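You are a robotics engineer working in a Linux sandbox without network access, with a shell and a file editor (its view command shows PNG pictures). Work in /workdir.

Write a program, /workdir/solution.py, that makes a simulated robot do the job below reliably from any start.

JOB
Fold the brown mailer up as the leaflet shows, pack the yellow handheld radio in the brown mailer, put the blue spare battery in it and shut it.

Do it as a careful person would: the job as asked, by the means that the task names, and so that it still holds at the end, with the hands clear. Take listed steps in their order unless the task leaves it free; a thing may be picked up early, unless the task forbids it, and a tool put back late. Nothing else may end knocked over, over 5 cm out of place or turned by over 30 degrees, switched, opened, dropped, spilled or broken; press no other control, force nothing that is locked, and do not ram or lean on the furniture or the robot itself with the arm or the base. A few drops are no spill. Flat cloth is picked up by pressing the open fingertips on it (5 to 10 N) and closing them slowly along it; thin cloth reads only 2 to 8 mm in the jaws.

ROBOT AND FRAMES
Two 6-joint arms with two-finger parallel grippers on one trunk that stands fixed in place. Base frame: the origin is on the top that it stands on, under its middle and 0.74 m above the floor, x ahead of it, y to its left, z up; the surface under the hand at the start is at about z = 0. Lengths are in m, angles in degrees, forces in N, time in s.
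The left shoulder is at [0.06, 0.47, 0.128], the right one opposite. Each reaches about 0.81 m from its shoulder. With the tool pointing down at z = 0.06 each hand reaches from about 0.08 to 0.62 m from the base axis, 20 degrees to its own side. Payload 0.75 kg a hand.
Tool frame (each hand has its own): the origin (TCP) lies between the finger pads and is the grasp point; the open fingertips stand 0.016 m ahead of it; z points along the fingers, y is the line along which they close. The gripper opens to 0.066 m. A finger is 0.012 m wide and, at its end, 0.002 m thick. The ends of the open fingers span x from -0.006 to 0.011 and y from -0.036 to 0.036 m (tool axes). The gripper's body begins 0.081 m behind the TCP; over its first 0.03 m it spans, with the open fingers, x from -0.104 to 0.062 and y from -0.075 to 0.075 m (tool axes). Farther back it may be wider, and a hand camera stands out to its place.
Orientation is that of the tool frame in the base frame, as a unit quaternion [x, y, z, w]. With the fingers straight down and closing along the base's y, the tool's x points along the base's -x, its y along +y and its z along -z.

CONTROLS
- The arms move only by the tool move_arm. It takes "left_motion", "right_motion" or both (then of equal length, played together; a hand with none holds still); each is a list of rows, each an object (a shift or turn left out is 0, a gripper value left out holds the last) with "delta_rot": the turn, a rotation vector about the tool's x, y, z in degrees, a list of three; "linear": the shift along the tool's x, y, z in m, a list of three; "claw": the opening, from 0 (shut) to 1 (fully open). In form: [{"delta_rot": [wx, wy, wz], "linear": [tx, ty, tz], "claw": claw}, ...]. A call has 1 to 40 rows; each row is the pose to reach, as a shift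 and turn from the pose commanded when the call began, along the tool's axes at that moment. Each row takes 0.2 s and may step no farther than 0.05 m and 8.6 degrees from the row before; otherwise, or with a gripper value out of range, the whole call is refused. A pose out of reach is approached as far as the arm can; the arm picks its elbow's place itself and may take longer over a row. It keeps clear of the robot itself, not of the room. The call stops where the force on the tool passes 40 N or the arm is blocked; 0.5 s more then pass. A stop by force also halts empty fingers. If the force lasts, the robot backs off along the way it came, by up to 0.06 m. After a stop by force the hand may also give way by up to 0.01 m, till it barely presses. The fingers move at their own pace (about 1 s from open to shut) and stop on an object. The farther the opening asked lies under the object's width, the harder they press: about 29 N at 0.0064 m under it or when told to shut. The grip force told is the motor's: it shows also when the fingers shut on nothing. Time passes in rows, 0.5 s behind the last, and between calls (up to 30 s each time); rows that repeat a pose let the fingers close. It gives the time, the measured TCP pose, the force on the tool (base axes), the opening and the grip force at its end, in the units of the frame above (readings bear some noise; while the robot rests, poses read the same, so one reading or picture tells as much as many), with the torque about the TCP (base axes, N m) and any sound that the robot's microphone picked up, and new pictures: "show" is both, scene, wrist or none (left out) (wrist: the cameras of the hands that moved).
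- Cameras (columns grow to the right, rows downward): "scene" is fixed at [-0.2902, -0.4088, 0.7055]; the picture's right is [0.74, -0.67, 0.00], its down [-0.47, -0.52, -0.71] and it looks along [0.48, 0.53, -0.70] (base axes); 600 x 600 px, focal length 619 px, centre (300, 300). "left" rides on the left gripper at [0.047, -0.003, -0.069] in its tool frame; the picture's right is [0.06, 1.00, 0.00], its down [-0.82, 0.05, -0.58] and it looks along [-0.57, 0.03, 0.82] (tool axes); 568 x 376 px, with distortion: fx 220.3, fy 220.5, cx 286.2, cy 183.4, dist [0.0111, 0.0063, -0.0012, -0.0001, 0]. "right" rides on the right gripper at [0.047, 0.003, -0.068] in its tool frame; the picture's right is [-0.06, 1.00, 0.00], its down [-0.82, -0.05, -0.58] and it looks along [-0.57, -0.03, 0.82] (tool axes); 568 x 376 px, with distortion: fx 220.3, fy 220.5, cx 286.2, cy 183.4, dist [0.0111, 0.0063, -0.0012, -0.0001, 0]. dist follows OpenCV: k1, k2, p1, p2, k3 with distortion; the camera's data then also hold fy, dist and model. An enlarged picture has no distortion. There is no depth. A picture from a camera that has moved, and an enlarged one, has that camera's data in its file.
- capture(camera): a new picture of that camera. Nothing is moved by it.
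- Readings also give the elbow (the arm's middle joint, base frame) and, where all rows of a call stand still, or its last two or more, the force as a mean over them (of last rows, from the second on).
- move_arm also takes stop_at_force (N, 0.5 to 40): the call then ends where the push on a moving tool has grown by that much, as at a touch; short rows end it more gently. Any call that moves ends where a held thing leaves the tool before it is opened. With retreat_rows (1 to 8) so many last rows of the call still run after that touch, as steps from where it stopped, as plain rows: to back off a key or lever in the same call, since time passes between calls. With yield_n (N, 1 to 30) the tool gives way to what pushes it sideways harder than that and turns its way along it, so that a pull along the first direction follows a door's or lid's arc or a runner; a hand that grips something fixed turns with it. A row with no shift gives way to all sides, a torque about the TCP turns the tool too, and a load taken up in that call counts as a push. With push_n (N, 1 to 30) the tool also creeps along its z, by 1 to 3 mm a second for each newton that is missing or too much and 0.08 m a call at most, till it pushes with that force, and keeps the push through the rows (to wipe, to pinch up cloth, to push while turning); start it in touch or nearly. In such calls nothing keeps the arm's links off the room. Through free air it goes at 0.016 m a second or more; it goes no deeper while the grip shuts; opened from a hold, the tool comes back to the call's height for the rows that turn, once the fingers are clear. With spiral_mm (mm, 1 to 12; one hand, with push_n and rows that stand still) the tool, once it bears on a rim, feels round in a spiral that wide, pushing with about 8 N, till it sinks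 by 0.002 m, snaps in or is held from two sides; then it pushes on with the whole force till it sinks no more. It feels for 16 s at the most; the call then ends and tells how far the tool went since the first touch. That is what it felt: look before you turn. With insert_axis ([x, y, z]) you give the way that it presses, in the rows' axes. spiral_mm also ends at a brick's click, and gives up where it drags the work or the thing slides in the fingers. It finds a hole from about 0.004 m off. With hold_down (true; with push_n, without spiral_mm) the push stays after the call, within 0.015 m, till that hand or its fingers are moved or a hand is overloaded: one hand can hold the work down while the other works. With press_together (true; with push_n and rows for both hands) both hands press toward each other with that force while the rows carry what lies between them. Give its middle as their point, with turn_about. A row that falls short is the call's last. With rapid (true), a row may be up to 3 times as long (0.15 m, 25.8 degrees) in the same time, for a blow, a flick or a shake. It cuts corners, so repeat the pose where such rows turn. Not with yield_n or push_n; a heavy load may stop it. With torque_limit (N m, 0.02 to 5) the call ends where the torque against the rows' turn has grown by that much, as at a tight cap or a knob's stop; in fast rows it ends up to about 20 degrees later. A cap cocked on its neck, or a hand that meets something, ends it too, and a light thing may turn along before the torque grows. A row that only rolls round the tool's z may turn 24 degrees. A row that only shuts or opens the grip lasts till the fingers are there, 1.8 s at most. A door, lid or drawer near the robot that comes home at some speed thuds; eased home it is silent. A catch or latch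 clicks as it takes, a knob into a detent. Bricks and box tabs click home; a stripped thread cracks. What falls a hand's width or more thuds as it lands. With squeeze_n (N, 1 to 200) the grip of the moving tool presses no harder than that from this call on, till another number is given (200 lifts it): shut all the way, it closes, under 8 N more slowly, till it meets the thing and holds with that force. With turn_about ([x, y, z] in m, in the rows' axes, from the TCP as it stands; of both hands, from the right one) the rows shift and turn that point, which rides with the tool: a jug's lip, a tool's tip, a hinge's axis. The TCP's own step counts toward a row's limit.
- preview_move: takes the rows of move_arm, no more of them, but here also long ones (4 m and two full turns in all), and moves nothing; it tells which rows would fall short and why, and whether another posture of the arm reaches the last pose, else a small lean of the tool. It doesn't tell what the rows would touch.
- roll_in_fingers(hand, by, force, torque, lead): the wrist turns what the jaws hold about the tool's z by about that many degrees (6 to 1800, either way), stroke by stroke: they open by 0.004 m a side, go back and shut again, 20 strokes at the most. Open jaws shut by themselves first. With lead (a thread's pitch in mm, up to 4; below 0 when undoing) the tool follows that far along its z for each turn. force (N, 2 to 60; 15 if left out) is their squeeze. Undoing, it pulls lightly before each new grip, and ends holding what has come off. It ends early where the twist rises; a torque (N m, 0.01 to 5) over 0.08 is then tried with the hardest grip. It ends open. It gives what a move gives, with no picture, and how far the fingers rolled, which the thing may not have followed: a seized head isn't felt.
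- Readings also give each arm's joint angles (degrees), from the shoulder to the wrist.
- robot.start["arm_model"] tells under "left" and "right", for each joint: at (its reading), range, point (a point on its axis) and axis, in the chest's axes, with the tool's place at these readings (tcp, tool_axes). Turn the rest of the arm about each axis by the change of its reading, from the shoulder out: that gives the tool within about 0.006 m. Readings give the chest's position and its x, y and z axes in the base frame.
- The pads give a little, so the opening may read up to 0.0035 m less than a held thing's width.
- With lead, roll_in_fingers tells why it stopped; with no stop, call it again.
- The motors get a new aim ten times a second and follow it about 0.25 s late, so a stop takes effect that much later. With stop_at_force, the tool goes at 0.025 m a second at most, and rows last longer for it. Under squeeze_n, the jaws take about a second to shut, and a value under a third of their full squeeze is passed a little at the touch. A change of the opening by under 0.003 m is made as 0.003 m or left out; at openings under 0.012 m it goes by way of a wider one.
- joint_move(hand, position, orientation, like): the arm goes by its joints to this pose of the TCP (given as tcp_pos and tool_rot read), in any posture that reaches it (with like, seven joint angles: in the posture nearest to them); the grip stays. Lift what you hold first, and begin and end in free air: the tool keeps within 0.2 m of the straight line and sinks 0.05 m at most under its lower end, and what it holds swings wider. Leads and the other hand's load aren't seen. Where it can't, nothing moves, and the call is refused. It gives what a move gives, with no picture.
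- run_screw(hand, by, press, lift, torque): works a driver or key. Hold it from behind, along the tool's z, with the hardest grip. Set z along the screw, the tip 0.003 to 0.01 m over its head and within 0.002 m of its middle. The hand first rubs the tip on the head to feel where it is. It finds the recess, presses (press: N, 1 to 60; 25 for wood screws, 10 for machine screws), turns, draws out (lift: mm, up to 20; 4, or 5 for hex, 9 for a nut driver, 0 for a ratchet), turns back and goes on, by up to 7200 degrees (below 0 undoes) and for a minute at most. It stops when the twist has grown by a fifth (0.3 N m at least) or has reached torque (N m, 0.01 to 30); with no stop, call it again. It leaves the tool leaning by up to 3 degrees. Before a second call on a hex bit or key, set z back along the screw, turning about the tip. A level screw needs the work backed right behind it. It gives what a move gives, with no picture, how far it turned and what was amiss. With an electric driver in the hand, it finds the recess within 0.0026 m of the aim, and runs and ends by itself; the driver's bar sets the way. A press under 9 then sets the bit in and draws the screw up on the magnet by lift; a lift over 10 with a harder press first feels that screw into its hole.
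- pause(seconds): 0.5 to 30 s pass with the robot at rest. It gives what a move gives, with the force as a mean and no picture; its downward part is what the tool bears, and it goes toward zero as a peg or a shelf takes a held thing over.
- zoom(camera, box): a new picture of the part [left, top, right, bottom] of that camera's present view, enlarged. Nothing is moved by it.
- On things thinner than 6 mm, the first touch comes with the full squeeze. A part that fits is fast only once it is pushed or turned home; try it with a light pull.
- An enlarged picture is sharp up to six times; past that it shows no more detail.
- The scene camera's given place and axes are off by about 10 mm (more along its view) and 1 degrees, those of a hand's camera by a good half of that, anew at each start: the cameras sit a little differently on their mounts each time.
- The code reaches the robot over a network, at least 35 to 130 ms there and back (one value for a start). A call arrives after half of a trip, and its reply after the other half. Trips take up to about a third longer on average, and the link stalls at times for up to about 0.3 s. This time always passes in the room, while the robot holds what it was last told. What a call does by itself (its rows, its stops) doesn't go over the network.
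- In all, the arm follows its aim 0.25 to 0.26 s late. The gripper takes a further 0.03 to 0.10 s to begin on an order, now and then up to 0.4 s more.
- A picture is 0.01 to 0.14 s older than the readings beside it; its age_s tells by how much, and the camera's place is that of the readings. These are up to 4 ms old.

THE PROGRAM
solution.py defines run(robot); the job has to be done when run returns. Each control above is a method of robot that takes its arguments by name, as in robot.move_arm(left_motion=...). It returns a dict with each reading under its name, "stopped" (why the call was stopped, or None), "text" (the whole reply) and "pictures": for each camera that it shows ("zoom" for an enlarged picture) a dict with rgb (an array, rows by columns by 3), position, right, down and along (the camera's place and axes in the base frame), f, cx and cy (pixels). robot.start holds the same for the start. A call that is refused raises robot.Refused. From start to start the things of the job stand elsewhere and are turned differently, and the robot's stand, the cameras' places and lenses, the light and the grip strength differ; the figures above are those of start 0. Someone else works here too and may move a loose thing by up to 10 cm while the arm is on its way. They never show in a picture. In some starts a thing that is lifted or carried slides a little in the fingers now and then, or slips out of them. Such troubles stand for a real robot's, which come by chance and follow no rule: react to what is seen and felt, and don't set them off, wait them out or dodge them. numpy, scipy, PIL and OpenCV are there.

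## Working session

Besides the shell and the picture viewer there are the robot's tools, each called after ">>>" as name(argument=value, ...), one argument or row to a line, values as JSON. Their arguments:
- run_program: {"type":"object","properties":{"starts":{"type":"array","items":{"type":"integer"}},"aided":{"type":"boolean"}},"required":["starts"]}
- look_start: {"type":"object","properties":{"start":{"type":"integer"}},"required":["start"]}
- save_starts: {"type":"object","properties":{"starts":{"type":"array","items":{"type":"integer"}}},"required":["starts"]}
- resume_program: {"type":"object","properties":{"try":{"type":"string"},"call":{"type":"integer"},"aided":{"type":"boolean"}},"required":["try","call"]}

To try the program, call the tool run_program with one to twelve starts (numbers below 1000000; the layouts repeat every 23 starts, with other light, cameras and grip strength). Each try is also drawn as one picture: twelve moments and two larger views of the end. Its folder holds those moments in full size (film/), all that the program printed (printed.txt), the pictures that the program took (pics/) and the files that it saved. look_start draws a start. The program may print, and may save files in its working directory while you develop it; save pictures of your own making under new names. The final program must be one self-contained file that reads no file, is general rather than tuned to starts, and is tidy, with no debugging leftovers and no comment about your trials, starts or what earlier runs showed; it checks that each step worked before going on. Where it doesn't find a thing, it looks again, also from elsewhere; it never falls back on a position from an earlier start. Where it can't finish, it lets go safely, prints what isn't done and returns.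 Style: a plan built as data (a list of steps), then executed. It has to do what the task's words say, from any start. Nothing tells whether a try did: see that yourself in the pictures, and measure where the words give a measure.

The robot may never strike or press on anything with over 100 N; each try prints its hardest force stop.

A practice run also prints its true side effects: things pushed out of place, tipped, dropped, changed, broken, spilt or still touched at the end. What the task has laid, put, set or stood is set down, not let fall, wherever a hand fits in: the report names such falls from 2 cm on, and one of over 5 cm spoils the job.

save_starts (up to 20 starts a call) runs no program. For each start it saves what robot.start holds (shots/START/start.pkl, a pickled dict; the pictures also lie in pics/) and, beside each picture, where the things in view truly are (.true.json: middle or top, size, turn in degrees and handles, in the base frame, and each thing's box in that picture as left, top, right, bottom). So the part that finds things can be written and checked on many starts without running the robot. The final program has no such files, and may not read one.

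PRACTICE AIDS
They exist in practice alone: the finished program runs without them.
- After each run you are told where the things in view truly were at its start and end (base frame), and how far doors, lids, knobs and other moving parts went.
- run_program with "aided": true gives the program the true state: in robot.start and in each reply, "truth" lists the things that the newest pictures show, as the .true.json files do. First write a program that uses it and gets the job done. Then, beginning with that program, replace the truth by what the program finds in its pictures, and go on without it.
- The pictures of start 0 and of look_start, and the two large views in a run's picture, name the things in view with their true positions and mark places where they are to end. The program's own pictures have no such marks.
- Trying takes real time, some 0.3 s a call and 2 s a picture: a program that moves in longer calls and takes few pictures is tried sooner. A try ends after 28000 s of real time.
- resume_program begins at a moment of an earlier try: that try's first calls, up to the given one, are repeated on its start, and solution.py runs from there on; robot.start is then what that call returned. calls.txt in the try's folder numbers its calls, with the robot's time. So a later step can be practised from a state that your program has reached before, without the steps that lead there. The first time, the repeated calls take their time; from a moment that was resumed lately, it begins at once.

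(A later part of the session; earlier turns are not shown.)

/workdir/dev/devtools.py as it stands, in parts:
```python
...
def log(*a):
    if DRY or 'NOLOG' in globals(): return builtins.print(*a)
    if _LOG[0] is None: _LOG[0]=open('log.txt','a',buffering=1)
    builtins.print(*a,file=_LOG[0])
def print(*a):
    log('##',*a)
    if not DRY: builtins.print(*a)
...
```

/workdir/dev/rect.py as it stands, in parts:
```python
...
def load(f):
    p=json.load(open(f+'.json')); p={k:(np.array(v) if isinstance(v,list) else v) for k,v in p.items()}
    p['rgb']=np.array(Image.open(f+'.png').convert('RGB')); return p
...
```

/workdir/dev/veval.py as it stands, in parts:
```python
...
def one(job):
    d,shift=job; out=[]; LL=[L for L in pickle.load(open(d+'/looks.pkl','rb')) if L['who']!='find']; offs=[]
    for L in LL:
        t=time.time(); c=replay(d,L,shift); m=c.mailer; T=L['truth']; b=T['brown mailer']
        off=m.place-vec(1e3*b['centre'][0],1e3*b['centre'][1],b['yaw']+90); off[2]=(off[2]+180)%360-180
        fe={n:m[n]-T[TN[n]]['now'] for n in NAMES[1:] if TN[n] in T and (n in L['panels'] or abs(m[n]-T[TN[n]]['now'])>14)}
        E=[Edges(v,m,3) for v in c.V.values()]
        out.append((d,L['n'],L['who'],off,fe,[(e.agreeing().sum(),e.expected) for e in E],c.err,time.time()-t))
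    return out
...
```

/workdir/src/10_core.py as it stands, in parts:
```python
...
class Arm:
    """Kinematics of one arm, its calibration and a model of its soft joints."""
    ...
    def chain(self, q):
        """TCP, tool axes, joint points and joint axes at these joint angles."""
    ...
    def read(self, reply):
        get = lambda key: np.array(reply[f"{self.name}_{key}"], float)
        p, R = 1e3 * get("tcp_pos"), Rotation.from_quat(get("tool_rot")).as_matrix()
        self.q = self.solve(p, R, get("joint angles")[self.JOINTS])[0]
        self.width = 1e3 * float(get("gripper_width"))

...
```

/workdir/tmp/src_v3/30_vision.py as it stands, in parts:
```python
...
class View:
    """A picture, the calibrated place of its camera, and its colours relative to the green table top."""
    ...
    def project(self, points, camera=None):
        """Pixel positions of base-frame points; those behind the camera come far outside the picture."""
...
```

```bash
cd /workdir && for s in 19 12; do echo "--- $s"; sed -n '/^== 10 /,$p' runs/060_start$s/log.txt | grep 'Rtop\|Ltop\|^==\|!!\|lock_side' | grep -v 'start_roll\|lift_side\|roll<' | cut -c1-150; done; echo; sed -n '/^== 10 /,/^== 11/p' runs/060_start4/log.txt | cut -c1-190
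```

```text
--- 19
== 10 roll the right side over call 184 t 316 > 
201 roll_side r[-1,-88,13]e[-1,0,-5]F[1,9,-2]w8 > Rinner=112 Router=90 Rtop=68
202 roll_side r[-1,-88,4]e[-1,0,-2]F[0,-1,18]w9 > Rinner=108 Rtop=72
204 roll_side r[-1,-87,5]e[-1,1,-1]F[0,2,16]w9 > Rinner=105 Rtop=75
206 roll_side r[-1,-88,5]e[-1,0,-1]F[0,2,28]w9 > Lbe=93 Rinner=102 Rtop=79
207 roll_side r[-1,-89,5]e[-1,-2,-1]F[0,0,7]w19 > Rtop=77
213 LOOK rolled [215. 143. -15.]->[213. 142. -15.] front=80 back=91 lid=-50 Router=88 Rtop=85 Rinner=95 210:324/210:358/225:380 > 
== 11 lock the right side call 213 t 371 > 
214 lock_side~ r[-1,-87,76]e[-1,-1,-2]F[0,1,1]w53 > 
   !! 217 ['heard: click, click']
217 lock_side r[2,-84,70]e[2,2,1]F[-1,1,25]w53 > back=83 Rinner=97 Rtop=84
218 lock_side r[2,-84,96]e[2,2,1]F[0,-1,-3]w53 > back=87 mai[215,140,2,-15,0] front=87 Rinner=95
219 retire<lock_side~ r[44,-172,169]e[-1,1,-1]F[1,6,2]w66 > 
222 LOOK rolled<locked [213. 142. -15.]->[213. 141. -14.] front=85 back=87 lid=-51 Router=89 Rtop=83 Rinner=95 181:294/202:365/224:388 > 
== 12 lift the left side call 222 t 381 > 
241 LOOK run<_run_code [225.  11.  13.]->[222.  13.  12.] lid=-54 Louter=32 Ltop=12 89:172/274:476 > 
== 13 roll the left side over call 241 t 409 > 
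251 roll_side l[-1,89,17]e[-1,1,-1]F[0,-8,-2]w8 > Linner=110 Ltop=70
   !! 252 ['heard: click, click']
252 roll_side l[0,89,3]e[0,1,-3]F[0,0,16]w9 > back=89 mai[222,10,2,12,0] front=89 Linner=98 Ltop=82
255 release<retire r[3,-86,119]e[1,0,-1]F[0,0,-2]w23 > Rtop=82
259 LOOK rolled [223.  11.  11.]->[221.   9.  12.] lid=-52 Louter=89 Ltop=88 Linner=95 159:314/156:321/267:445 > 
== 14 lock the left side call 259 t 440 > 
260 lock_side~ l[-1,86,79]e[-1,0,1]F[1,0,2]w53 > 
263 lock_side l[2,86,68]e[2,0,-1]F[-1,-2,29]w53 > Linner=90 Ltop=90
264 lock_side l[2,87,97]e[2,1,2]F[0,0,-2]w53 > 
265 retire<lock_side~ l[37,169,168]e[-1,-1,-2]F[0,-4,2]w66 > 
268 LOOK rolled<locked [221.   9.  12.]->[221.  10.  13.] lid=-52 Louter=89 Ltop=90 Linner=95 167:322/153:348/268:445 > 
== 15 fold the left wing in call 268 t 449 > back=89 bat[70,-245,19,-86,0] mai[222,9,2,12,0] front=89 Lbe=90 Lfe=90 Linner=90 Louter=90 Ltop=89 lid=-5
== 16 fold the right wing in call 290 t 487 > 
== 17 fold the tuck flap call 303 t 512 > 
== 18 turn the box for packing call 316 t 534 > 
== 19 pack the radio call 323 t 544 > back=89 bat[70,-245,19,-86,0] mai[199,4,2,69,0] front=90 Lbe=90 Lfe=90 Linner=90 Lwing=95 Louter=90 Ltop=89 lid=
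== 20 put the spare battery in call 341 t 572 > 
== 21 bring the lid over call 359 t 597 > 
== 22 shut the mailer call 366 t 608 > 
== end call 376 t 627.5 back=91 bat[176,3,34,-24,0] mai[194,-3,2,68,0] front=89 Lbe=90 Lfe=90 Linner=90 Lwing=95 Louter=90 Ltop=89 lid=92 Rbe=90 Rfe=9
--- 12
== 10 roll the right side over call 231 t 386 > 
248 roll_side r[-1,-88,16]e[-1,-1,-2]F[0,11,-3]w9 > Rinner=111 Router=90 Rtop=69
249 roll_side r[-3,-88,5]e[-3,-1,-1]F[-1,-2,20]w9 > Rinner=105 Rtop=75
251 roll_side r[-3,-87,5]e[-3,1,-1]F[0,2,17]w9 > Rinner=103 Rtop=77
   !! 253 ['heard: click, click']
253 roll_side r[-3,-88,5]e[-3,0,-1]F[0,3,29]w9 > front=88 Rinner=99 Rtop=81
260 LOOK rolled [216. 144. -14.]->[213. 142. -14.] front=86 back=90 lid=-50 Router=91 Rtop=87 Rinner=96 197:309/207:361/329:486 > 
== 11 lock the right side call 260 t 441 > 
261 lock_side~ r[-1,-88,78]e[-1,-2,0]F[0,1,2]w53 > 
264 lock_side r[1,-84,71]e[1,2,2]F[2,-2,31]w53 > Rinner=92 Rtop=88
265 lock_side r[1,-81,97]e[1,5,2]F[0,-2,-2]w53 > 
266 retire<lock_side~ r[39,-171,169]e[-3,1,-1]F[0,6,1]w66 > 
269 LOOK rolled<locked [213. 142. -14.]->[214. 142. -14.] front=86 back=90 lid=-50 Router=91 Rtop=88 Rinner=96 199:323/237:370/336:495 > 
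== 12 lift the left side call 269 t 452 > 
288 LOOK run<_run_code [230.   8.  12.]->[227.  12.  13.] lid=-51 Louter=33 Ltop=10 143:229/309:475 > 
== 13 roll the left side over call 288 t 480 > 
298 roll_side l[0,89,18]e[0,1,0]F[2,-7,-3]w8 > mai[228,9,3,13,1] Linner=108 Louter=90 Ltop=72
   !! 299 ['heard: click, click']
299 roll_side l[-1,88,4]e[-1,1,-2]F[0,0,11]w9 > Linner=98 Ltop=83
302 release<retire r[-1,-84,119]e[1,-1,-1]F[0,-1,-3]w23 > Rtop=86
306 LOOK rolled [229.   8.  13.]->[228.   7.  13.] lid=-50 Louter=89 Ltop=85 Linner=95 183:321/171:344/238:430 > 
== 14 lock the left side call 306 t 512 > 
307 lock_side~ l[-2,87,77]e[-2,1,-1]F[0,-1,1]w53 > 
309 lock_side l[1,86,69]e[1,0,0]F[-1,2,28]w53 > Linner=90 Ltop=90
310 lock_side l[2,85,94]e[2,-1,-1]F[0,1,-3]w53 > 
311 retire<lock_side~ l[41,170,169]e[1,-1,-1]F[0,-4,1]w66 > 
314 LOOK rolled<locked [228.   7.  13.]->[228.   8.  13.] lid=-50 Louter=89 Ltop=86 Linner=95 178:320/193:346/247:436 > 
== 15 fold the left wing in call 314 t 521 > back=90 bat[70,-271,19,-86,0] mai[229,8,2,13,0] front=89 Lbe=90 Lfe=90 Linner=90 Louter=90 Ltop=89 lid=-5
== 16 fold the right wing in call 336 t 560 > 
== 17 fold the tuck flap call 349 t 585 > 
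== 18 turn the box for packing call 362 t 609 > 
== 19 pack the radio call 369 t 620 > back=89 bat[70,-271,19,-86,0] mai[198,1,2,69,0] front=90 Lbe=90 Lfe=90 Linner=90 Lwing=91 Louter=90 Ltop=89 lid=
== 20 put the spare battery in call 389 t 650 > 
   !! 405 ['the right upper arm leant on something, up to 22 N']
   !! 406 ['the right upper arm leant on something, up to 27 N']
== 21 bring the lid over call 412 t 680 > 
== 22 shut the mailer call 419 t 691 > 
== end call 429 t 710.5 back=91 bat[181,1,34,-21,0] mai[193,-5,2,70,0] front=89 Lbe=90 Lfe=90 Linner=90 Lwing=91 Louter=90 Ltop=89 lid=92 Rbe=90 Rfe=9

== 10 roll the right side over call 206 t 344 > 
207 take<stand_back~ l[48,87,133]e[0,0,0]F[-4,2,0]w30 > 
210 LOOK take<stand_back [216. 140. -11.]->[216. 140. -11.] front=79 back=68 lid=-25 Lbe=82 105:196/187:254/377:527 OUTLINE+1281 > 
211 take<stand_back l[44,86,84]e[-1,-2,0]F[0,-2,2]w30 > 
212 take<stand_back l[34,88,33]e[-1,1,-2]F[2,0,6]w2 > mai[214,145,2,-11,0] Lbe=90
213 stand_back<roll_side l[28,88,28]e[0,1,-2]F[4,-2,0]w2 > back=82
214 start_roll<roll_side r[1,-222,51]e[1,0,0]F[0,0,2]w0 > 
215 roll<start_roll r[0,-82,83]e[0,-1,-1]F[1,-7,0]w0 > Rbe=97 Rinner=13 Router=91 Rtop=12
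216 stand_back<start_roll l[24,90,23]e[0,3,-2]F[3,-1,2]w2 > back=92 mai[214,147,2,-11,0] Rbe=90
217 roll<start_roll r[-1,-76,80]e[-1,1,-1]F[2,2,5]w27 > mai[214,149,2,-11,0] Rinner=21 Rtop=28
219 LOOK start_roll<roll_side [216. 140. -11.]->[215. 145. -12.] front=81 back=91 lid=-34 49:142/247:467 > 
220 roll<start_roll r[1,-74,72]e[1,-3,3]F[0,-13,16]w27 > Rinner=25 Rtop=67
221 roll<start_roll r[1,-73,71]e[1,-3,10]F[0,-16,20]w27 > Lbe=92 Rinner=23 Rtop=69
222 roll<roll_side r[0,-64,11]e[0,-2,0]F[0,-7,1]w30 > mai[212,147,2,-11,0] Lbe=90 Rfe=91 Rinner=81 Rtop=82
223 roll_side r[-2,-88,13]e[-2,-1,-5]F[1,10,-3]w8 > Rinner=112 Rtop=68
224 roll_side r[-2,-89,14]e[-2,-2,8]F[-1,-4,24]w8 > Rinner=110 Rtop=70
225 roll_side r[-2,-88,5]e[-2,0,-1]F[0,1,1]w19 > Rinner=108
226 roll_side r[-4,-88,16]e[-4,0,10]F[-1,-2,29]w8 > Rinner=110
227 roll_side r[-4,-90,5]e[-4,-3,-1]F[0,-5,5]w20 > 
228 roll_side r[-5,-88,13]e[-5,-1,7]F[-1,-8,30]w8 > mai[214,147,2,-10,0]
229 roll_side r[-4,-89,4]e[-4,-1,-2]F[-2,-5,4]w20 > Rinner=106 Rtop=68
230 roll_side r[-3,-87,95]e[-3,1,0]F[0,0,-2]w33 > mai[216,142,2,-7,0] Lbe=87 Rbe=87 Rfe=89 Rinner=66 Router=51 Rtop=43
231 release<retire l[6,83,107]e[1,1,-1]F[-1,1,-2]w23 > back=74
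232 retire<roll_side~ l[-31,146,169]e[-1,-1,-1]F[2,-2,2]w66 r[33,-162,169]e[-1,0,-1]F[1,6,1]w66 > 
235 LOOK rolled [215. 145. -12.]->[217. 138.  -8.] front=80 back=73 lid=-51 Router=52 Rtop=45 Rinner=88 230:435/206:380/319:523 > 
## Trouble with the step 'roll the right side over': it is not seen to have worked.
238 withdraw<recover l[-27,170,238]e[-1,0,1]F[0,-1,-2]w66 > lid=-53
239 withdraw<recover r[21,-172,238]e[0,-1,0]F[-1,0,-2]w66 > 
240 withdraw<recover~ l[-28,173,226]e[-1,0,2]F[-2,1,-3]w66 > 
241 withdraw<recover~ r[13,-212,225]e[-1,0,1]F[1,4,2]w66 > 
242 recover~ l[-19,97,233]e[1,1,-2]F[1,-1,2]w66 r[11,-124,235]e[-1,1,0]F[-1,-6,-2]w66 > 
245 LOOK recover [217. 138.  -8.]->[218. 138.  -8.] front=80 back=74 lid=-52 223:382/247:461/342:492 > 
246 retire<recover~ l[-21,148,170]e[0,-1,0]F[2,-2,2]w66 r[20,-148,168]e[0,0,-2]F[0,-1,1]w66 > 
249 LOOK rolled [218. 138.  -8.]->[217. 138.  -8.] front=80 back=74 lid=-51 Router=51 Rtop=43 Rinner=66 228:395/207:377/330:492 > 
250 take<stand_back~ l[40,88,134]e[1,0,1]F[-2,3,-1]w30 > 
253 LOOK take<stand_back [217. 138.  -8.]->[218. 138.  -8.] front=80 back=73 lid=-52 Lbe=79 133:276/221:375/373:502 > 
254 take<stand_back l[36,88,83]e[0,1,0]F[-1,0,1]w30 > 
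255 take<stand_back l[33,88,32]e[0,0,-1]F[0,1,2]w2 > Lbe=89
256 stand_back<roll_side l[29,88,29]e[0,1,-1]F[3,-2,0]w2 > back=80
257 approach<restart_roll~ r[-3,-139,36]e[1,-1,0]F[0,-3,1]w66 > 
258 restart_roll<roll_side r[0,-93,47]e[0,-1,-2]F[-1,-5,0]w66 > mai[214,143,2,-7,0] Rbe=89 Router=89
259 stand_back<restart_roll l[24,90,24]e[1,2,-1]F[3,-3,0]w2 > back=91 mai[214,145,2,-8,0] Router=87
261 LOOK restart_roll<roll_side [218. 138.  -8.]->[216. 140.  -8.] front=80 back=91 lid=-52 73:245/288:503 > 
262 roll<restart_roll r[-1,-84,71]e[-1,1,-2]F[-1,5,5]w10 > mai[210,148,2,-10,0] Lbe=93 Rinner=86 Rtop=48
263 roll<restart_roll r[5,-88,46]e[5,-6,-23]F[1,9,14]w17 > mai[209,134,2,-6,0] Lbe=86 Router=89 Rtop=82
264 roll<roll_side r[1,-65,10]e[1,-3,-1]F[-2,-7,1]w31 > mai[213,142,2,-7,0] Lbe=89 Rinner=97 Rtop=66
265 roll_side r[0,-88,13]e[0,-1,-5]F[1,10,-3]w8 > mai[213,142,4,-7,1] Rinner=113
266 roll_side r[-1,-88,14]e[-1,0,8]F[0,-1,25]w8 > mai[214,143,2,-7,0] Rinner=109 Rtop=71
267 roll_side r[-1,-91,4]e[-1,-3,-2]F[-1,-7,6]w20 > Rinner=107
268 roll_side r[-1,-87,4]e[-1,0,-2]F[0,1,17]w9 > Rinner=103 Rtop=77
269 roll_side r[-1,-91,5]e[-1,-4,-1]F[-1,-4,6]w20 > 
   !! 270 ['heard: click, click']
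270 roll_side r[-1,-87,4]e[-1,1,-2]F[1,6,28]w9 > front=88 Rinner=100 Rtop=81
271 roll_side r[-1,-91,4]e[-1,-3,-2]F[-1,-1,9]w18 > 
272 roll_side r[0,-88,95]e[0,-1,0]F[0,0,-2]w32 > mai[214,145,2,-7,0] Rtop=79
273 release<retire l[6,86,108]e[0,1,0]F[-1,0,-3]w23 > Lbe=86
274 retire<roll_side~ l[-22,148,169]e[-1,0,-1]F[2,-3,1]w66 r[22,-161,169]e[0,0,-1]F[1,6,1]w66 > 
277 LOOK rolled [216. 140.  -8.]->[217. 141.  -7.] front=86 back=91 lid=-52 Router=90 Rtop=85 Rinner=95 201:308/227:366/309:468 > 
== 11 lock the right side call 277 t 464 > 
```

```bash
cd /workdir && grep -h '!!' runs/060_start*/log.txt | sed 's/!! [0-9]* //' | cut -c1-130 | sort | uniq -c; sed -n '/^== 20 /,/^== 21/p' runs/060_start12/log.txt | cut -c1-190; for s in 4 12 16 17 19 23; do sed -n '/^== 2 /,/^== 10/p' runs/060_start$s/log.txt | grep -o ' front=[0-9]*$\|> .*front=[0-9]*' | grep -o 'front=[0-9]*' | tr '\n' ' ' | sed 's/front=//g'; echo; done
```

```text
     12    ['heard: click, click']
      1    ['the right upper arm leant on something, up to 22 N']
      1    ['the right upper arm leant on something, up to 27 N']
== 20 put the spare battery in call 389 t 650 > 
390 pack~ l[382,64,203]e[2,1,-1]F[0,-1,0]w66 > 
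391 sight<seek~ r[-244,-36,228]e[-1,2,-2]F[3,0,2]w66 > 
392 FIND battery 10.0 [  72. -271.  -86.] 0.46 > 
392 FIND battery 10.0 [  72. -271.  -86.] 0.46 > 
393 sight<seek~ r[-298,26,128]e[1,0,-2]F[2,-1,1]w66 > 
394 FIND battery 10.0 [  70. -271.  -86.] 0.39 > 
394 FIND battery 10.0 [  70. -271.  -85.] 0.39 > 
395 sight<seek~ r[-298,28,65]e[2,1,0]F[0,-1,1]w66 > bat[111,-301,19,-88,0]
396 FIND battery 10.0 [ 108. -291.   92.] 0.42 > 
396 FIND battery 10.0 [ 108. -291.   92.] 0.42 > 
397 sight<seek~ r[-307,-14,66]e[-1,2,1]F[4,1,0]w66 > 
398 FIND battery 10.0 [ 110. -302.  -86.] 0.39 > 
398 FIND battery 10.0 [ 110. -302.  -86.] 0.39 > 
399 sight<seek~ r[-317,-21,65]e[-1,0,0]F[4,0,1]w66 > 
400 FIND battery 10.0 [ 110. -302.  -87.] 0.36 > 
400 FIND battery 10.0 [ 110. -301.  -88.] 0.36 > 
401 pick<pack r[-316,-20,36]e[-1,0,-1]F[0,-1,1]w66 > 
404 pick<pack r[-316,-21,13]e[-2,-1,-2]F[1,0,-1]w43 > 
   !! 405 ['the right upper arm leant on something, up to 22 N']
405 pick<pack r[-315,-23,86]e[0,-3,-3]F[1,1,-4]w43 > bat[113,-300,91,-88,0]
   !! 406 ['the right upper arm leant on something, up to 27 N']
406 pack r[0,14,72]e[0,0,-3]F[-6,0,0]w43 > bat[181,5,74,-20,0]
408 set_down<pack r[0,13,31]e[0,-1,3]F[0,1,8]w43 > bat[183,4,33,-20,0]
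409 set_down<pack r[-3,12,70]e[-3,-2,2]F[1,1,-2]w49 > 
410 packed r[-17,0,118]e[-2,0,3]F[1,0,-2]w66 > 
411 FIND battery 25.0 [185.   4. -20.] 0.32 > 
412 packed r[-108,-3,132]e[2,-3,2]F[4,0,1]w66 > 
== 21 bring the lid over call 412 t 680 > 
20 3 38 40 18 73 79 138 140 94 84 82 79 86 84 82 78 85 88 87 82 85 85 82 
3 26 7 35 16 66 75 77 138 95 85 82 79 86 84 82 80 86 88 87 82 85 85 82 
6 32 10 40 44 20 70 78 139 92 90 83 80 86 82 85 87 89 88 82 79 86 86 82 
32 9 74 79 138 95 84 82 86 84 82 80 86 88 87 82 80 85 87 85 87 85 85 82 
8 73 78 138 96 85 81 79 86 84 81 78 86 88 88 81 78 85 85 82 
10 72 79 138 95 84 82 79 86 84 82 80 87 88 82 86 86 82 
```

```bash
cd /workdir && python3 - <<'E'
import pickle,numpy as np,glob
np.set_printoptions(precision=0,suppress=True,linewidth=200)
J=pickle.load(open('runs/060_start12/joints.pkl','rb'))
for j in J:
    if 390<=j['n']<=407 and j['h']=='right': print(j['n'],j['who'],j['q'],np.round(j['q']-j['goal'],1).tolist())
for d in sorted(glob.glob('runs/060_start*')):
    J=pickle.load(open(d+'/joints.pkl','rb'))
    for h in('left','right'):
        q=np.array([j['q'] for j in J if j['h']==h]); print(d[-7:],h,q.min(0),q.max(0))
    if d.endswith('19'): break
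E
grep -n 'leant' -B1 -A1 runs/060_start12/calls.txt | head; ls runs/060_start12/film
```

```text
391 sight<seek [ 71. -21. 107.  -5.  93. -17.] [0.4, 0.1, 0.3, 0.0, 0.0, 0.3]
393 sight<seek [ 88. -28. 132.  -5.  75.  -3.] [-0.1, 0.0, 0.4, -0.0, -0.8, 0.0]
395 sight<seek [ 89. -22. 141.  -5.  61.  -3.] [0.2, 0.5, -0.4, 0.1, -0.2, 0.3]
397 sight<seek [ 77. -26. 144.  -5.  62. -13.] [0.8, -0.2, 0.0, -0.1, 0.4, 0.6]
399 sight<seek [ 75. -28. 145.  -5.  63. -17.] [0.1, -0.2, 0.0, -0.1, 0.3, -0.0]
401 pick<pack [ 76. -24. 149.  -5.  55. -14.] [0.3, -0.2, 0.3, -0.1, -0.2, 0.6]
402 settle<pick [ 75. -23. 148.  -5.  55. -15.] [-0.0, 0.2, -0.4, 0.2, 0.3, -0.2]
403 settle<pick [ 75. -24. 149.  -5.  55. -15.] [-0.2, -0.0, 0.0, 0.0, -0.2, -0.2]
404 pick<pack [ 75. -20. 151.  -5.  48. -15.] [-0.1, 0.2, 0.3, -0.3, -0.1, -0.1]
405 pick<pack [ 75. -30. 142.  -5.  68. -15.] [-0.7, 0.4, 0.3, -0.3, -0.4, -0.5]
406 pack<carry_out [ 77.  30.  73.  -5.  76. -81.] [0.1, -0.0, 0.7, -0.2, -0.8, -0.1]
407 settle<pack [ 77.  30.  73.  -5.  77. -81.] [-0.0, 0.1, -0.1, 0.0, 0.1, -0.1]
start12 left [  14.  -44.   57.  -46.   25. -145.] [114.  33. 157.  51.  94. 132.]
start12 right [  23.  -30.   31.  -44.   29. -124.] [ 94.  53. 151.  66. 103. 153.]
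start13 left [ 22. -44. 102. -41.  36. -56.] [115.   9. 159.  24.  94. 134.]
start13 right [ 23. -25.  47. -35.  31. -26.] [ 93.  49. 116.  36.  95. 127.]
start15 left [ 23. -35.  96. -42.  26. -57.] [115.  20. 150.  26.  95. 114.]
start15 right [ 23. -25.  59. -45.  29. -32.] [ 89.  49. 116.  27.  96. 125.]
start16 left [  11.  -47.   56.  -39.   26. -149.] [116.  31. 161.  56.  96. 132.]
start16 right [  23.  -25.   21.  -35.   33. -125.] [ 93.  58. 142.  70. 108. 152.]
start17 left [  11.  -44.   54.  -40.   28. -150.] [117.  31. 161.  55.  98. 124.]
start17 right [  23.  -25.   38.  -34.   31. -126.] [ 98.  50. 144.  73. 102. 149.]
start19 left [  11.  -50.   56.  -38.   25. -151.] [102.  29. 162.  56.  94. 130.]
start19 right [  23.  -25.   21.  -34.   34. -126.] [ 93.  57. 143.  72. 108. 152.]
00_0s.png
01_79s.png
02_113s.png
03_192s.png
04_292s.png
05_363s.png
06_407s.png
07_481s.png
08_560s.png
09_620s.png
10_689s.png
11_721s.png
```

View /workdir/runs/060_start12/film.png

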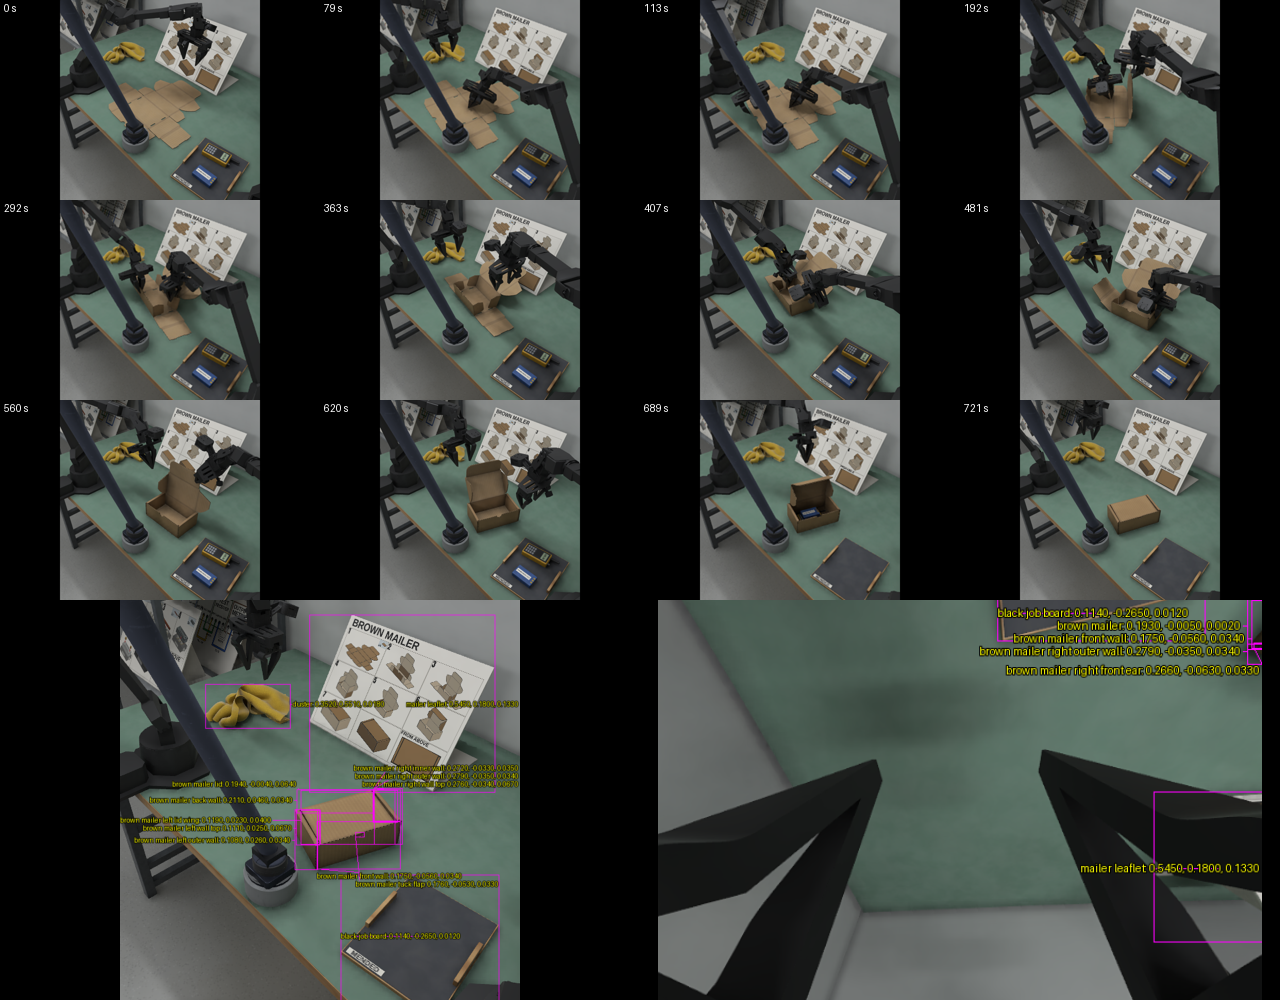

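```bash
cd /workdir && ls runs/060_start12/film/ runs/060_start12 | head -40 | tr '\n' ' '; ls runs/060_start12/pics | tail -8; python3 - <<'E'
import pickle,numpy as np,sys
sys.path.insert(0,'/workdir')
src=''.join(open(f).read() for f in ['src/10_core.py']); exec(src)
np.set_printoptions(precision=0,suppress=True,linewidth=200)
st=pickle.load(open('shots/12/start.pkl','rb'))
a=Arm('right',st)
print(a.limits.T, a.points, sep='\n')
J=pickle.load(open('runs/060_start12/joints.pkl','rb'))
for j in J:
    if 390<=j['n']<=407 and j['h']=='right': print(j['n'],j['q'],a.chain(j['q'])[2][2])
import glob
for d in sorted(glob.glob('runs/0[56]*_start*')):
    try: J=pickle.load(open(d+'/joints.pkl','rb'))
    except: continue
    E=[(a.chain(j['q'])[2][2][1],j['who']) for j in J if j['h']=='right']
    if E and min(E)[0]<-530: print(d,min(E))
E
```

```text
runs/060_start12: calls.txt ck_0.pkl ck_1.pkl ck_10.pkl ck_11.pkl ck_12.pkl ck_13.pkl ck_14.pkl ck_15.pkl ck_16.pkl ck_17.pkl ck_18.pkl ck_19.pkl ck_2.pkl ck_20.pkl ck_21.pkl ck_22.pkl ck_3.pkl ck_4.pkl ck_5.pkl ck_6.pkl ck_7.pkl ck_8.pkl ck_9.pkl film film.png joints.pkl log.txt looks.pkl pics printed.txt solution.py  runs/060_start12/film/: 00_0s.png 01_79s.png 02_113s.png 03_192s.png 04_292s.png 450_scene.json
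450_scene.png
458_left.json
458_left.png
459_right.json
459_right.png
460_scene.json
460_scene.png
[[-175. -104.    2. -175. -105. -175.]
 [ 175.   70.  178.  175.  126.  175.]]
[[  60. -470.   80.]
 [  60. -470.  128.]
 [ 154. -420.  415.]
 [ 331. -327.  408.]
 [ 420. -280.  405.]
 [ 418. -281.  300.]]
391 [ 71. -21. 107.  -5.  93. -17.] [  44. -517.  430.]
393 [ 88. -28. 132.  -5.  75.  -3.] [  57. -558.  421.]
395 [ 89. -22. 141.  -5.  61.  -3.] [  59. -527.  429.]
397 [ 77. -26. 144.  -5.  62. -13.] [  43. -545.  424.]
399 [ 75. -28. 145.  -5.  63. -17.] [  37. -556.  421.]
401 [ 76. -24. 149.  -5.  55. -14.] [  43. -535.  426.]
402 [ 75. -23. 148.  -5.  55. -15.] [  44. -533.  427.]
403 [ 75. -24. 149.  -5.  55. -15.] [  43. -534.  427.]
404 [ 75. -20. 151.  -5.  48. -15.] [  49. -513.  431.]
405 [ 75. -30. 142.  -5.  68. -15.] [  34. -564.  418.]
406 [ 77.  30.  73.  -5.  76. -81.] [ 105. -273.  358.]
407 [ 77.  30.  73.  -5.  77. -81.] [ 106. -273.  357.]
runs/060_start12 (np.float64(-563.736761135308), 'pick<pack')
runs/060_start17 (np.float64(-535.8827540614457), 'sight<seek')
runs/060_start19 (np.float64(-532.4885290375285), 'sight<seek')
runs/060_start4 (np.float64(-556.2020890141071), 'sight<seek')
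```

```bash
cd /workdir && python3 - <<'E'
import pickle,numpy as np,glob,cv2,json
src=''.join(open(f).read() for f in ['src/10_core.py','src/20_mailer.py','src/30_vision.py']); exec(src)
tiles=[]
for d in sorted(glob.glob('runs/060_start*')):
    L=pickle.load(open(d+'/looks.pkl','rb'))
    f=sorted(glob.glob(d+'/pics/*_right.png'))[-1]
    j=json.load(open(f[:-4]+'.json')); j['rgb']=cv2.imread(f)[...,::-1]
    v=View(j,None,np.zeros(6))
    g=np.stack([*np.meshgrid(np.arange(200,900,3.),np.arange(-200,-850,-3.)),np.zeros((217,234))],-1)
    px=v.project(g); im=cv2.remap(cv2.imread(f),px[...,0].astype(np.float32),px[...,1].astype(np.float32),1)
    for y in range(-200,-850,-100): cv2.putText(im,str(y),(0,int((-200-y)/3)+4),0,.35,(0,255,255)); cv2.line(im,(35,int((-200-y)/3)),(60,int((-200-y)/3)),(0,255,255))
    cv2.putText(im,d[9:],(120,20),0,.5,(255,255,255))
    tiles.append(im)
cv2.imwrite('tmp/wall.png',np.vstack([np.hstack(tiles[i:i+4]) for i in(0,4,8)]))
E
```

```text
(no output)
```

View /workdir/tmp/wall.png

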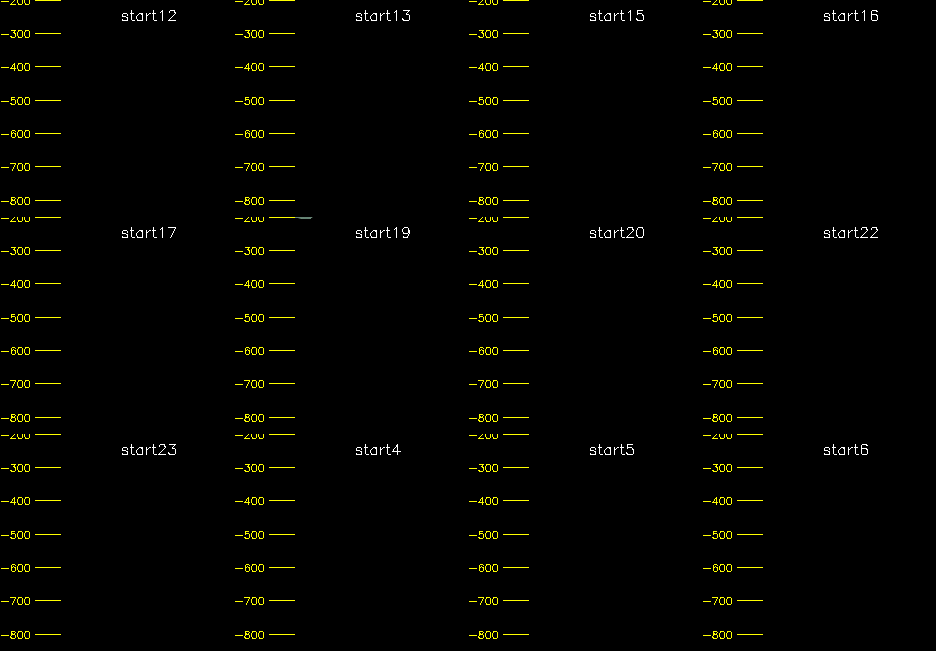

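```bash
cd /workdir && python3 - <<'E'
import numpy as np,glob,cv2
tiles=[]
for d in sorted(glob.glob('runs/060_start*')):
    im=cv2.imread(d+'/film.png')[600:1000,658:1262]
    im=cv2.resize(im,(302,200)); cv2.putText(im,d[9:],(120,190),0,.5,(255,255,0)); tiles.append(im)
cv2.imwrite('tmp/wall.png',np.vstack([np.hstack(tiles[i:i+4]) for i in(0,4,8)]))
E
```

```text
(no output)
```

View /workdir/tmp/wall.png

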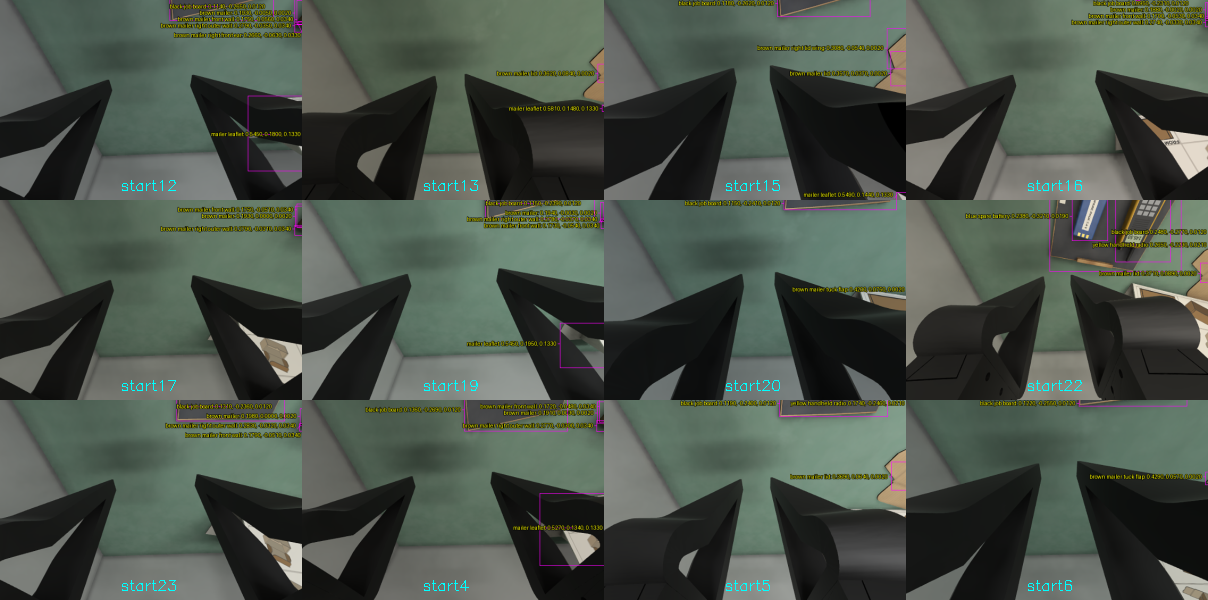

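```bash
cd /workdir && cp -r src tmp/src_v4 && python3 - <<'E'
import re,glob
R=[]
for f in glob.glob('runs/060_start*/log.txt'):
    for l in open(f):
        if ' LOOK ' in l:
            p=re.findall(r'(\d+):(\d+)',l); a=sum(int(x) for x,_ in p)/sum(int(y) for _,y in p); R.append((round(a,2),f[9:16],l[:170].strip()))
R.sort(); print(len(R)); [print(*r) for r in R[:7]]
print([r[0] for r in R[::40]])
E
cat dev/veval.py | head -50
```

```text
314
0.29 start17 307 LOOK run<_run_code [189.   1.   0.]->[185.   0.  -1.] lid=-3 Lwing=95 88:238/76:332 >
0.32 start17 171 LOOK take<fold_back_ear [219. 129. -16.]->[218. 128. -16.] back=69 lid=-50 Lbe=-2 87:384/172:423 >
0.32 start17 320 LOOK run<_run_code [187.  -1.  -0.]->[185.   3.  -1.] lid=-4 Rwing=94 95:272/117:389 >
0.34 start19 197 LOOK start_roll<roll_side [219. 136. -11.]->[215. 143. -15.] front=81 back=90 lid=-50 46:110/126:389 >
0.36 start17 323 LOOK take<hold_front [185.   3.  -1.]->[183.   3.  -1.] lid=-4 98:161/101:388 >
0.36 start22 52 LOOK scoop_front<raise_front [127. 148. -14.]->[132. 151. -16.] front=15 back=-0 lid=-0 82:233/191:515 >
0.37 start17 333 LOOK run<_run_code [183.   3.  -1.]->[182.   3.  -2.] lid=-33 tuck=43 109:294/138:371 >
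[0.29, 0.48, 0.54, 0.57, 0.6, 0.64, 0.7, 0.76]
"""veval.py [-all] [-p=dx,dy,dt] runs... : replay the looks of runs with the present sources; lists the bad ones"""
import sys,glob,pickle,time,os
exec(''.join(open(f).read() for f in sorted(glob.glob('/workdir/src/[0-8]*.py'))))
np.set_printoptions(precision=0,suppress=True,linewidth=200)
TN={'front':'front wall','back':'back wall','lid':'lid','tuck':'tuck flap'}
for h in HANDS: TN.update({f'{h} front ear':f'{h} front ear',f'{h} back ear':f'{h} back ear',f'{h} wing':f'{h} lid wing',f'{h} outer':f'{h} outer wall',f'{h} spine':f'{h} wall top',f'{h} inner':f'{h} inner wall'})
_P={}
def picfile(d,n):
    if d not in _P:
        C=[int(l.split()[0]) for l in open(d+'/calls.txt') if 'capture' in l]; F=sorted(glob.glob(d+'/pics/*.png'),key=lambda f:int(f.split('/')[-1].split('_')[0]))
        _P[d]=dict(zip(C[::-1],F[::-1]))
    return _P[d][n]
def mkview(d,n,cam,lens,pose):
    f=picfile(d,n); assert f.endswith(cam+'.png'),(f,cam)
    rgb=cv2.imread(f)[...,::-1]
    p,R=pose
    return View(dict(rgb=rgb,position=p/1e3,right=R[:,0],down=R[:,1],along=R[:,2],**lens),None,np.zeros(6))
class A: held=None
def replay(d,L,shift=0):
    c=object.__new__(Packer); c.mailer=m=Mailer(); m.place[:],m.folds[:]=L['was']; m.place+=shift; c.fast=set(L['fast'])
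    V={cam:mkview(d,n,cam,lens,pose) for n,cam,lens,pose in L['views']}
    c.arms={h:A() for h in HANDS}
    for h in HANDS:
        if h not in V: c.arms[h].held=L.get('held',{}).get(h,'x')
    c.view=lambda k:V[k]; c.V=V; c.err=None
    try: c.look(*L['panels'])
    except Failed as e: c.err=e
    return c
def one(job):
    d,shift=job; out=[]; LL=[L for L in pickle.load(open(d+'/looks.pkl','rb')) if L['who']!='find']; offs=[]
    for L in LL:
        t=time.time(); c=replay(d,L,shift); m=c.mailer; T=L['truth']; b=T['brown mailer']
        off=m.place-vec(1e3*b['centre'][0],1e3*b['centre'][1],b['yaw']+90); off[2]=(off[2]+180)%360-180
        fe={n:m[n]-T[TN[n]]['now'] for n in NAMES[1:] if TN[n] in T and (n in L['panels'] or abs(m[n]-T[TN[n]]['now'])>14)}
        E=[Edges(v,m,3) for v in c.V.values()]
        out.append((d,L['n'],L['who'],off,fe,[(e.agreeing().sum(),e.expected) for e in E],c.err,time.time()-t))
    return out
if __name__=='__main__':
    from multiprocessing import Pool
    shift=next((vec(*map(float,a[3:].split(','))) for a in sys.argv if a.startswith('-p=')),0)
    D=[d for p in sys.argv[1:] if p[0]!='-' for d in sorted(glob.glob(f'/workdir/runs/{p}*')) if os.path.exists(d+'/looks.pkl')]
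    n=bad=0; tt=0
    for out in Pool(2).map(one,[(d,shift) for d in D],1):
        if not out: continue
        o0=np.median([o[3] for o in out[:5]],0)
        for d,k,who,off,fe,q,err,t in out:
            e=off-o0; big={short:round(v) for short,v in fe.items() if abs(v)>(22 if 'spine' in short or 'inner' in short else 9)}; isbad=np.hypot(*e[:2])>8 or abs(e[2])>3 or big or err
            n+=1; bad+=bool(isbad); tt+=t
            if isbad or '-all' in sys.argv: print(d[14:],k,who[:22],e,big,'/'.join(f'{a}:{b}' for a,b in q),err or '')
    print(bad,'bad of',n,'mean time',round(tt/n,2))
```

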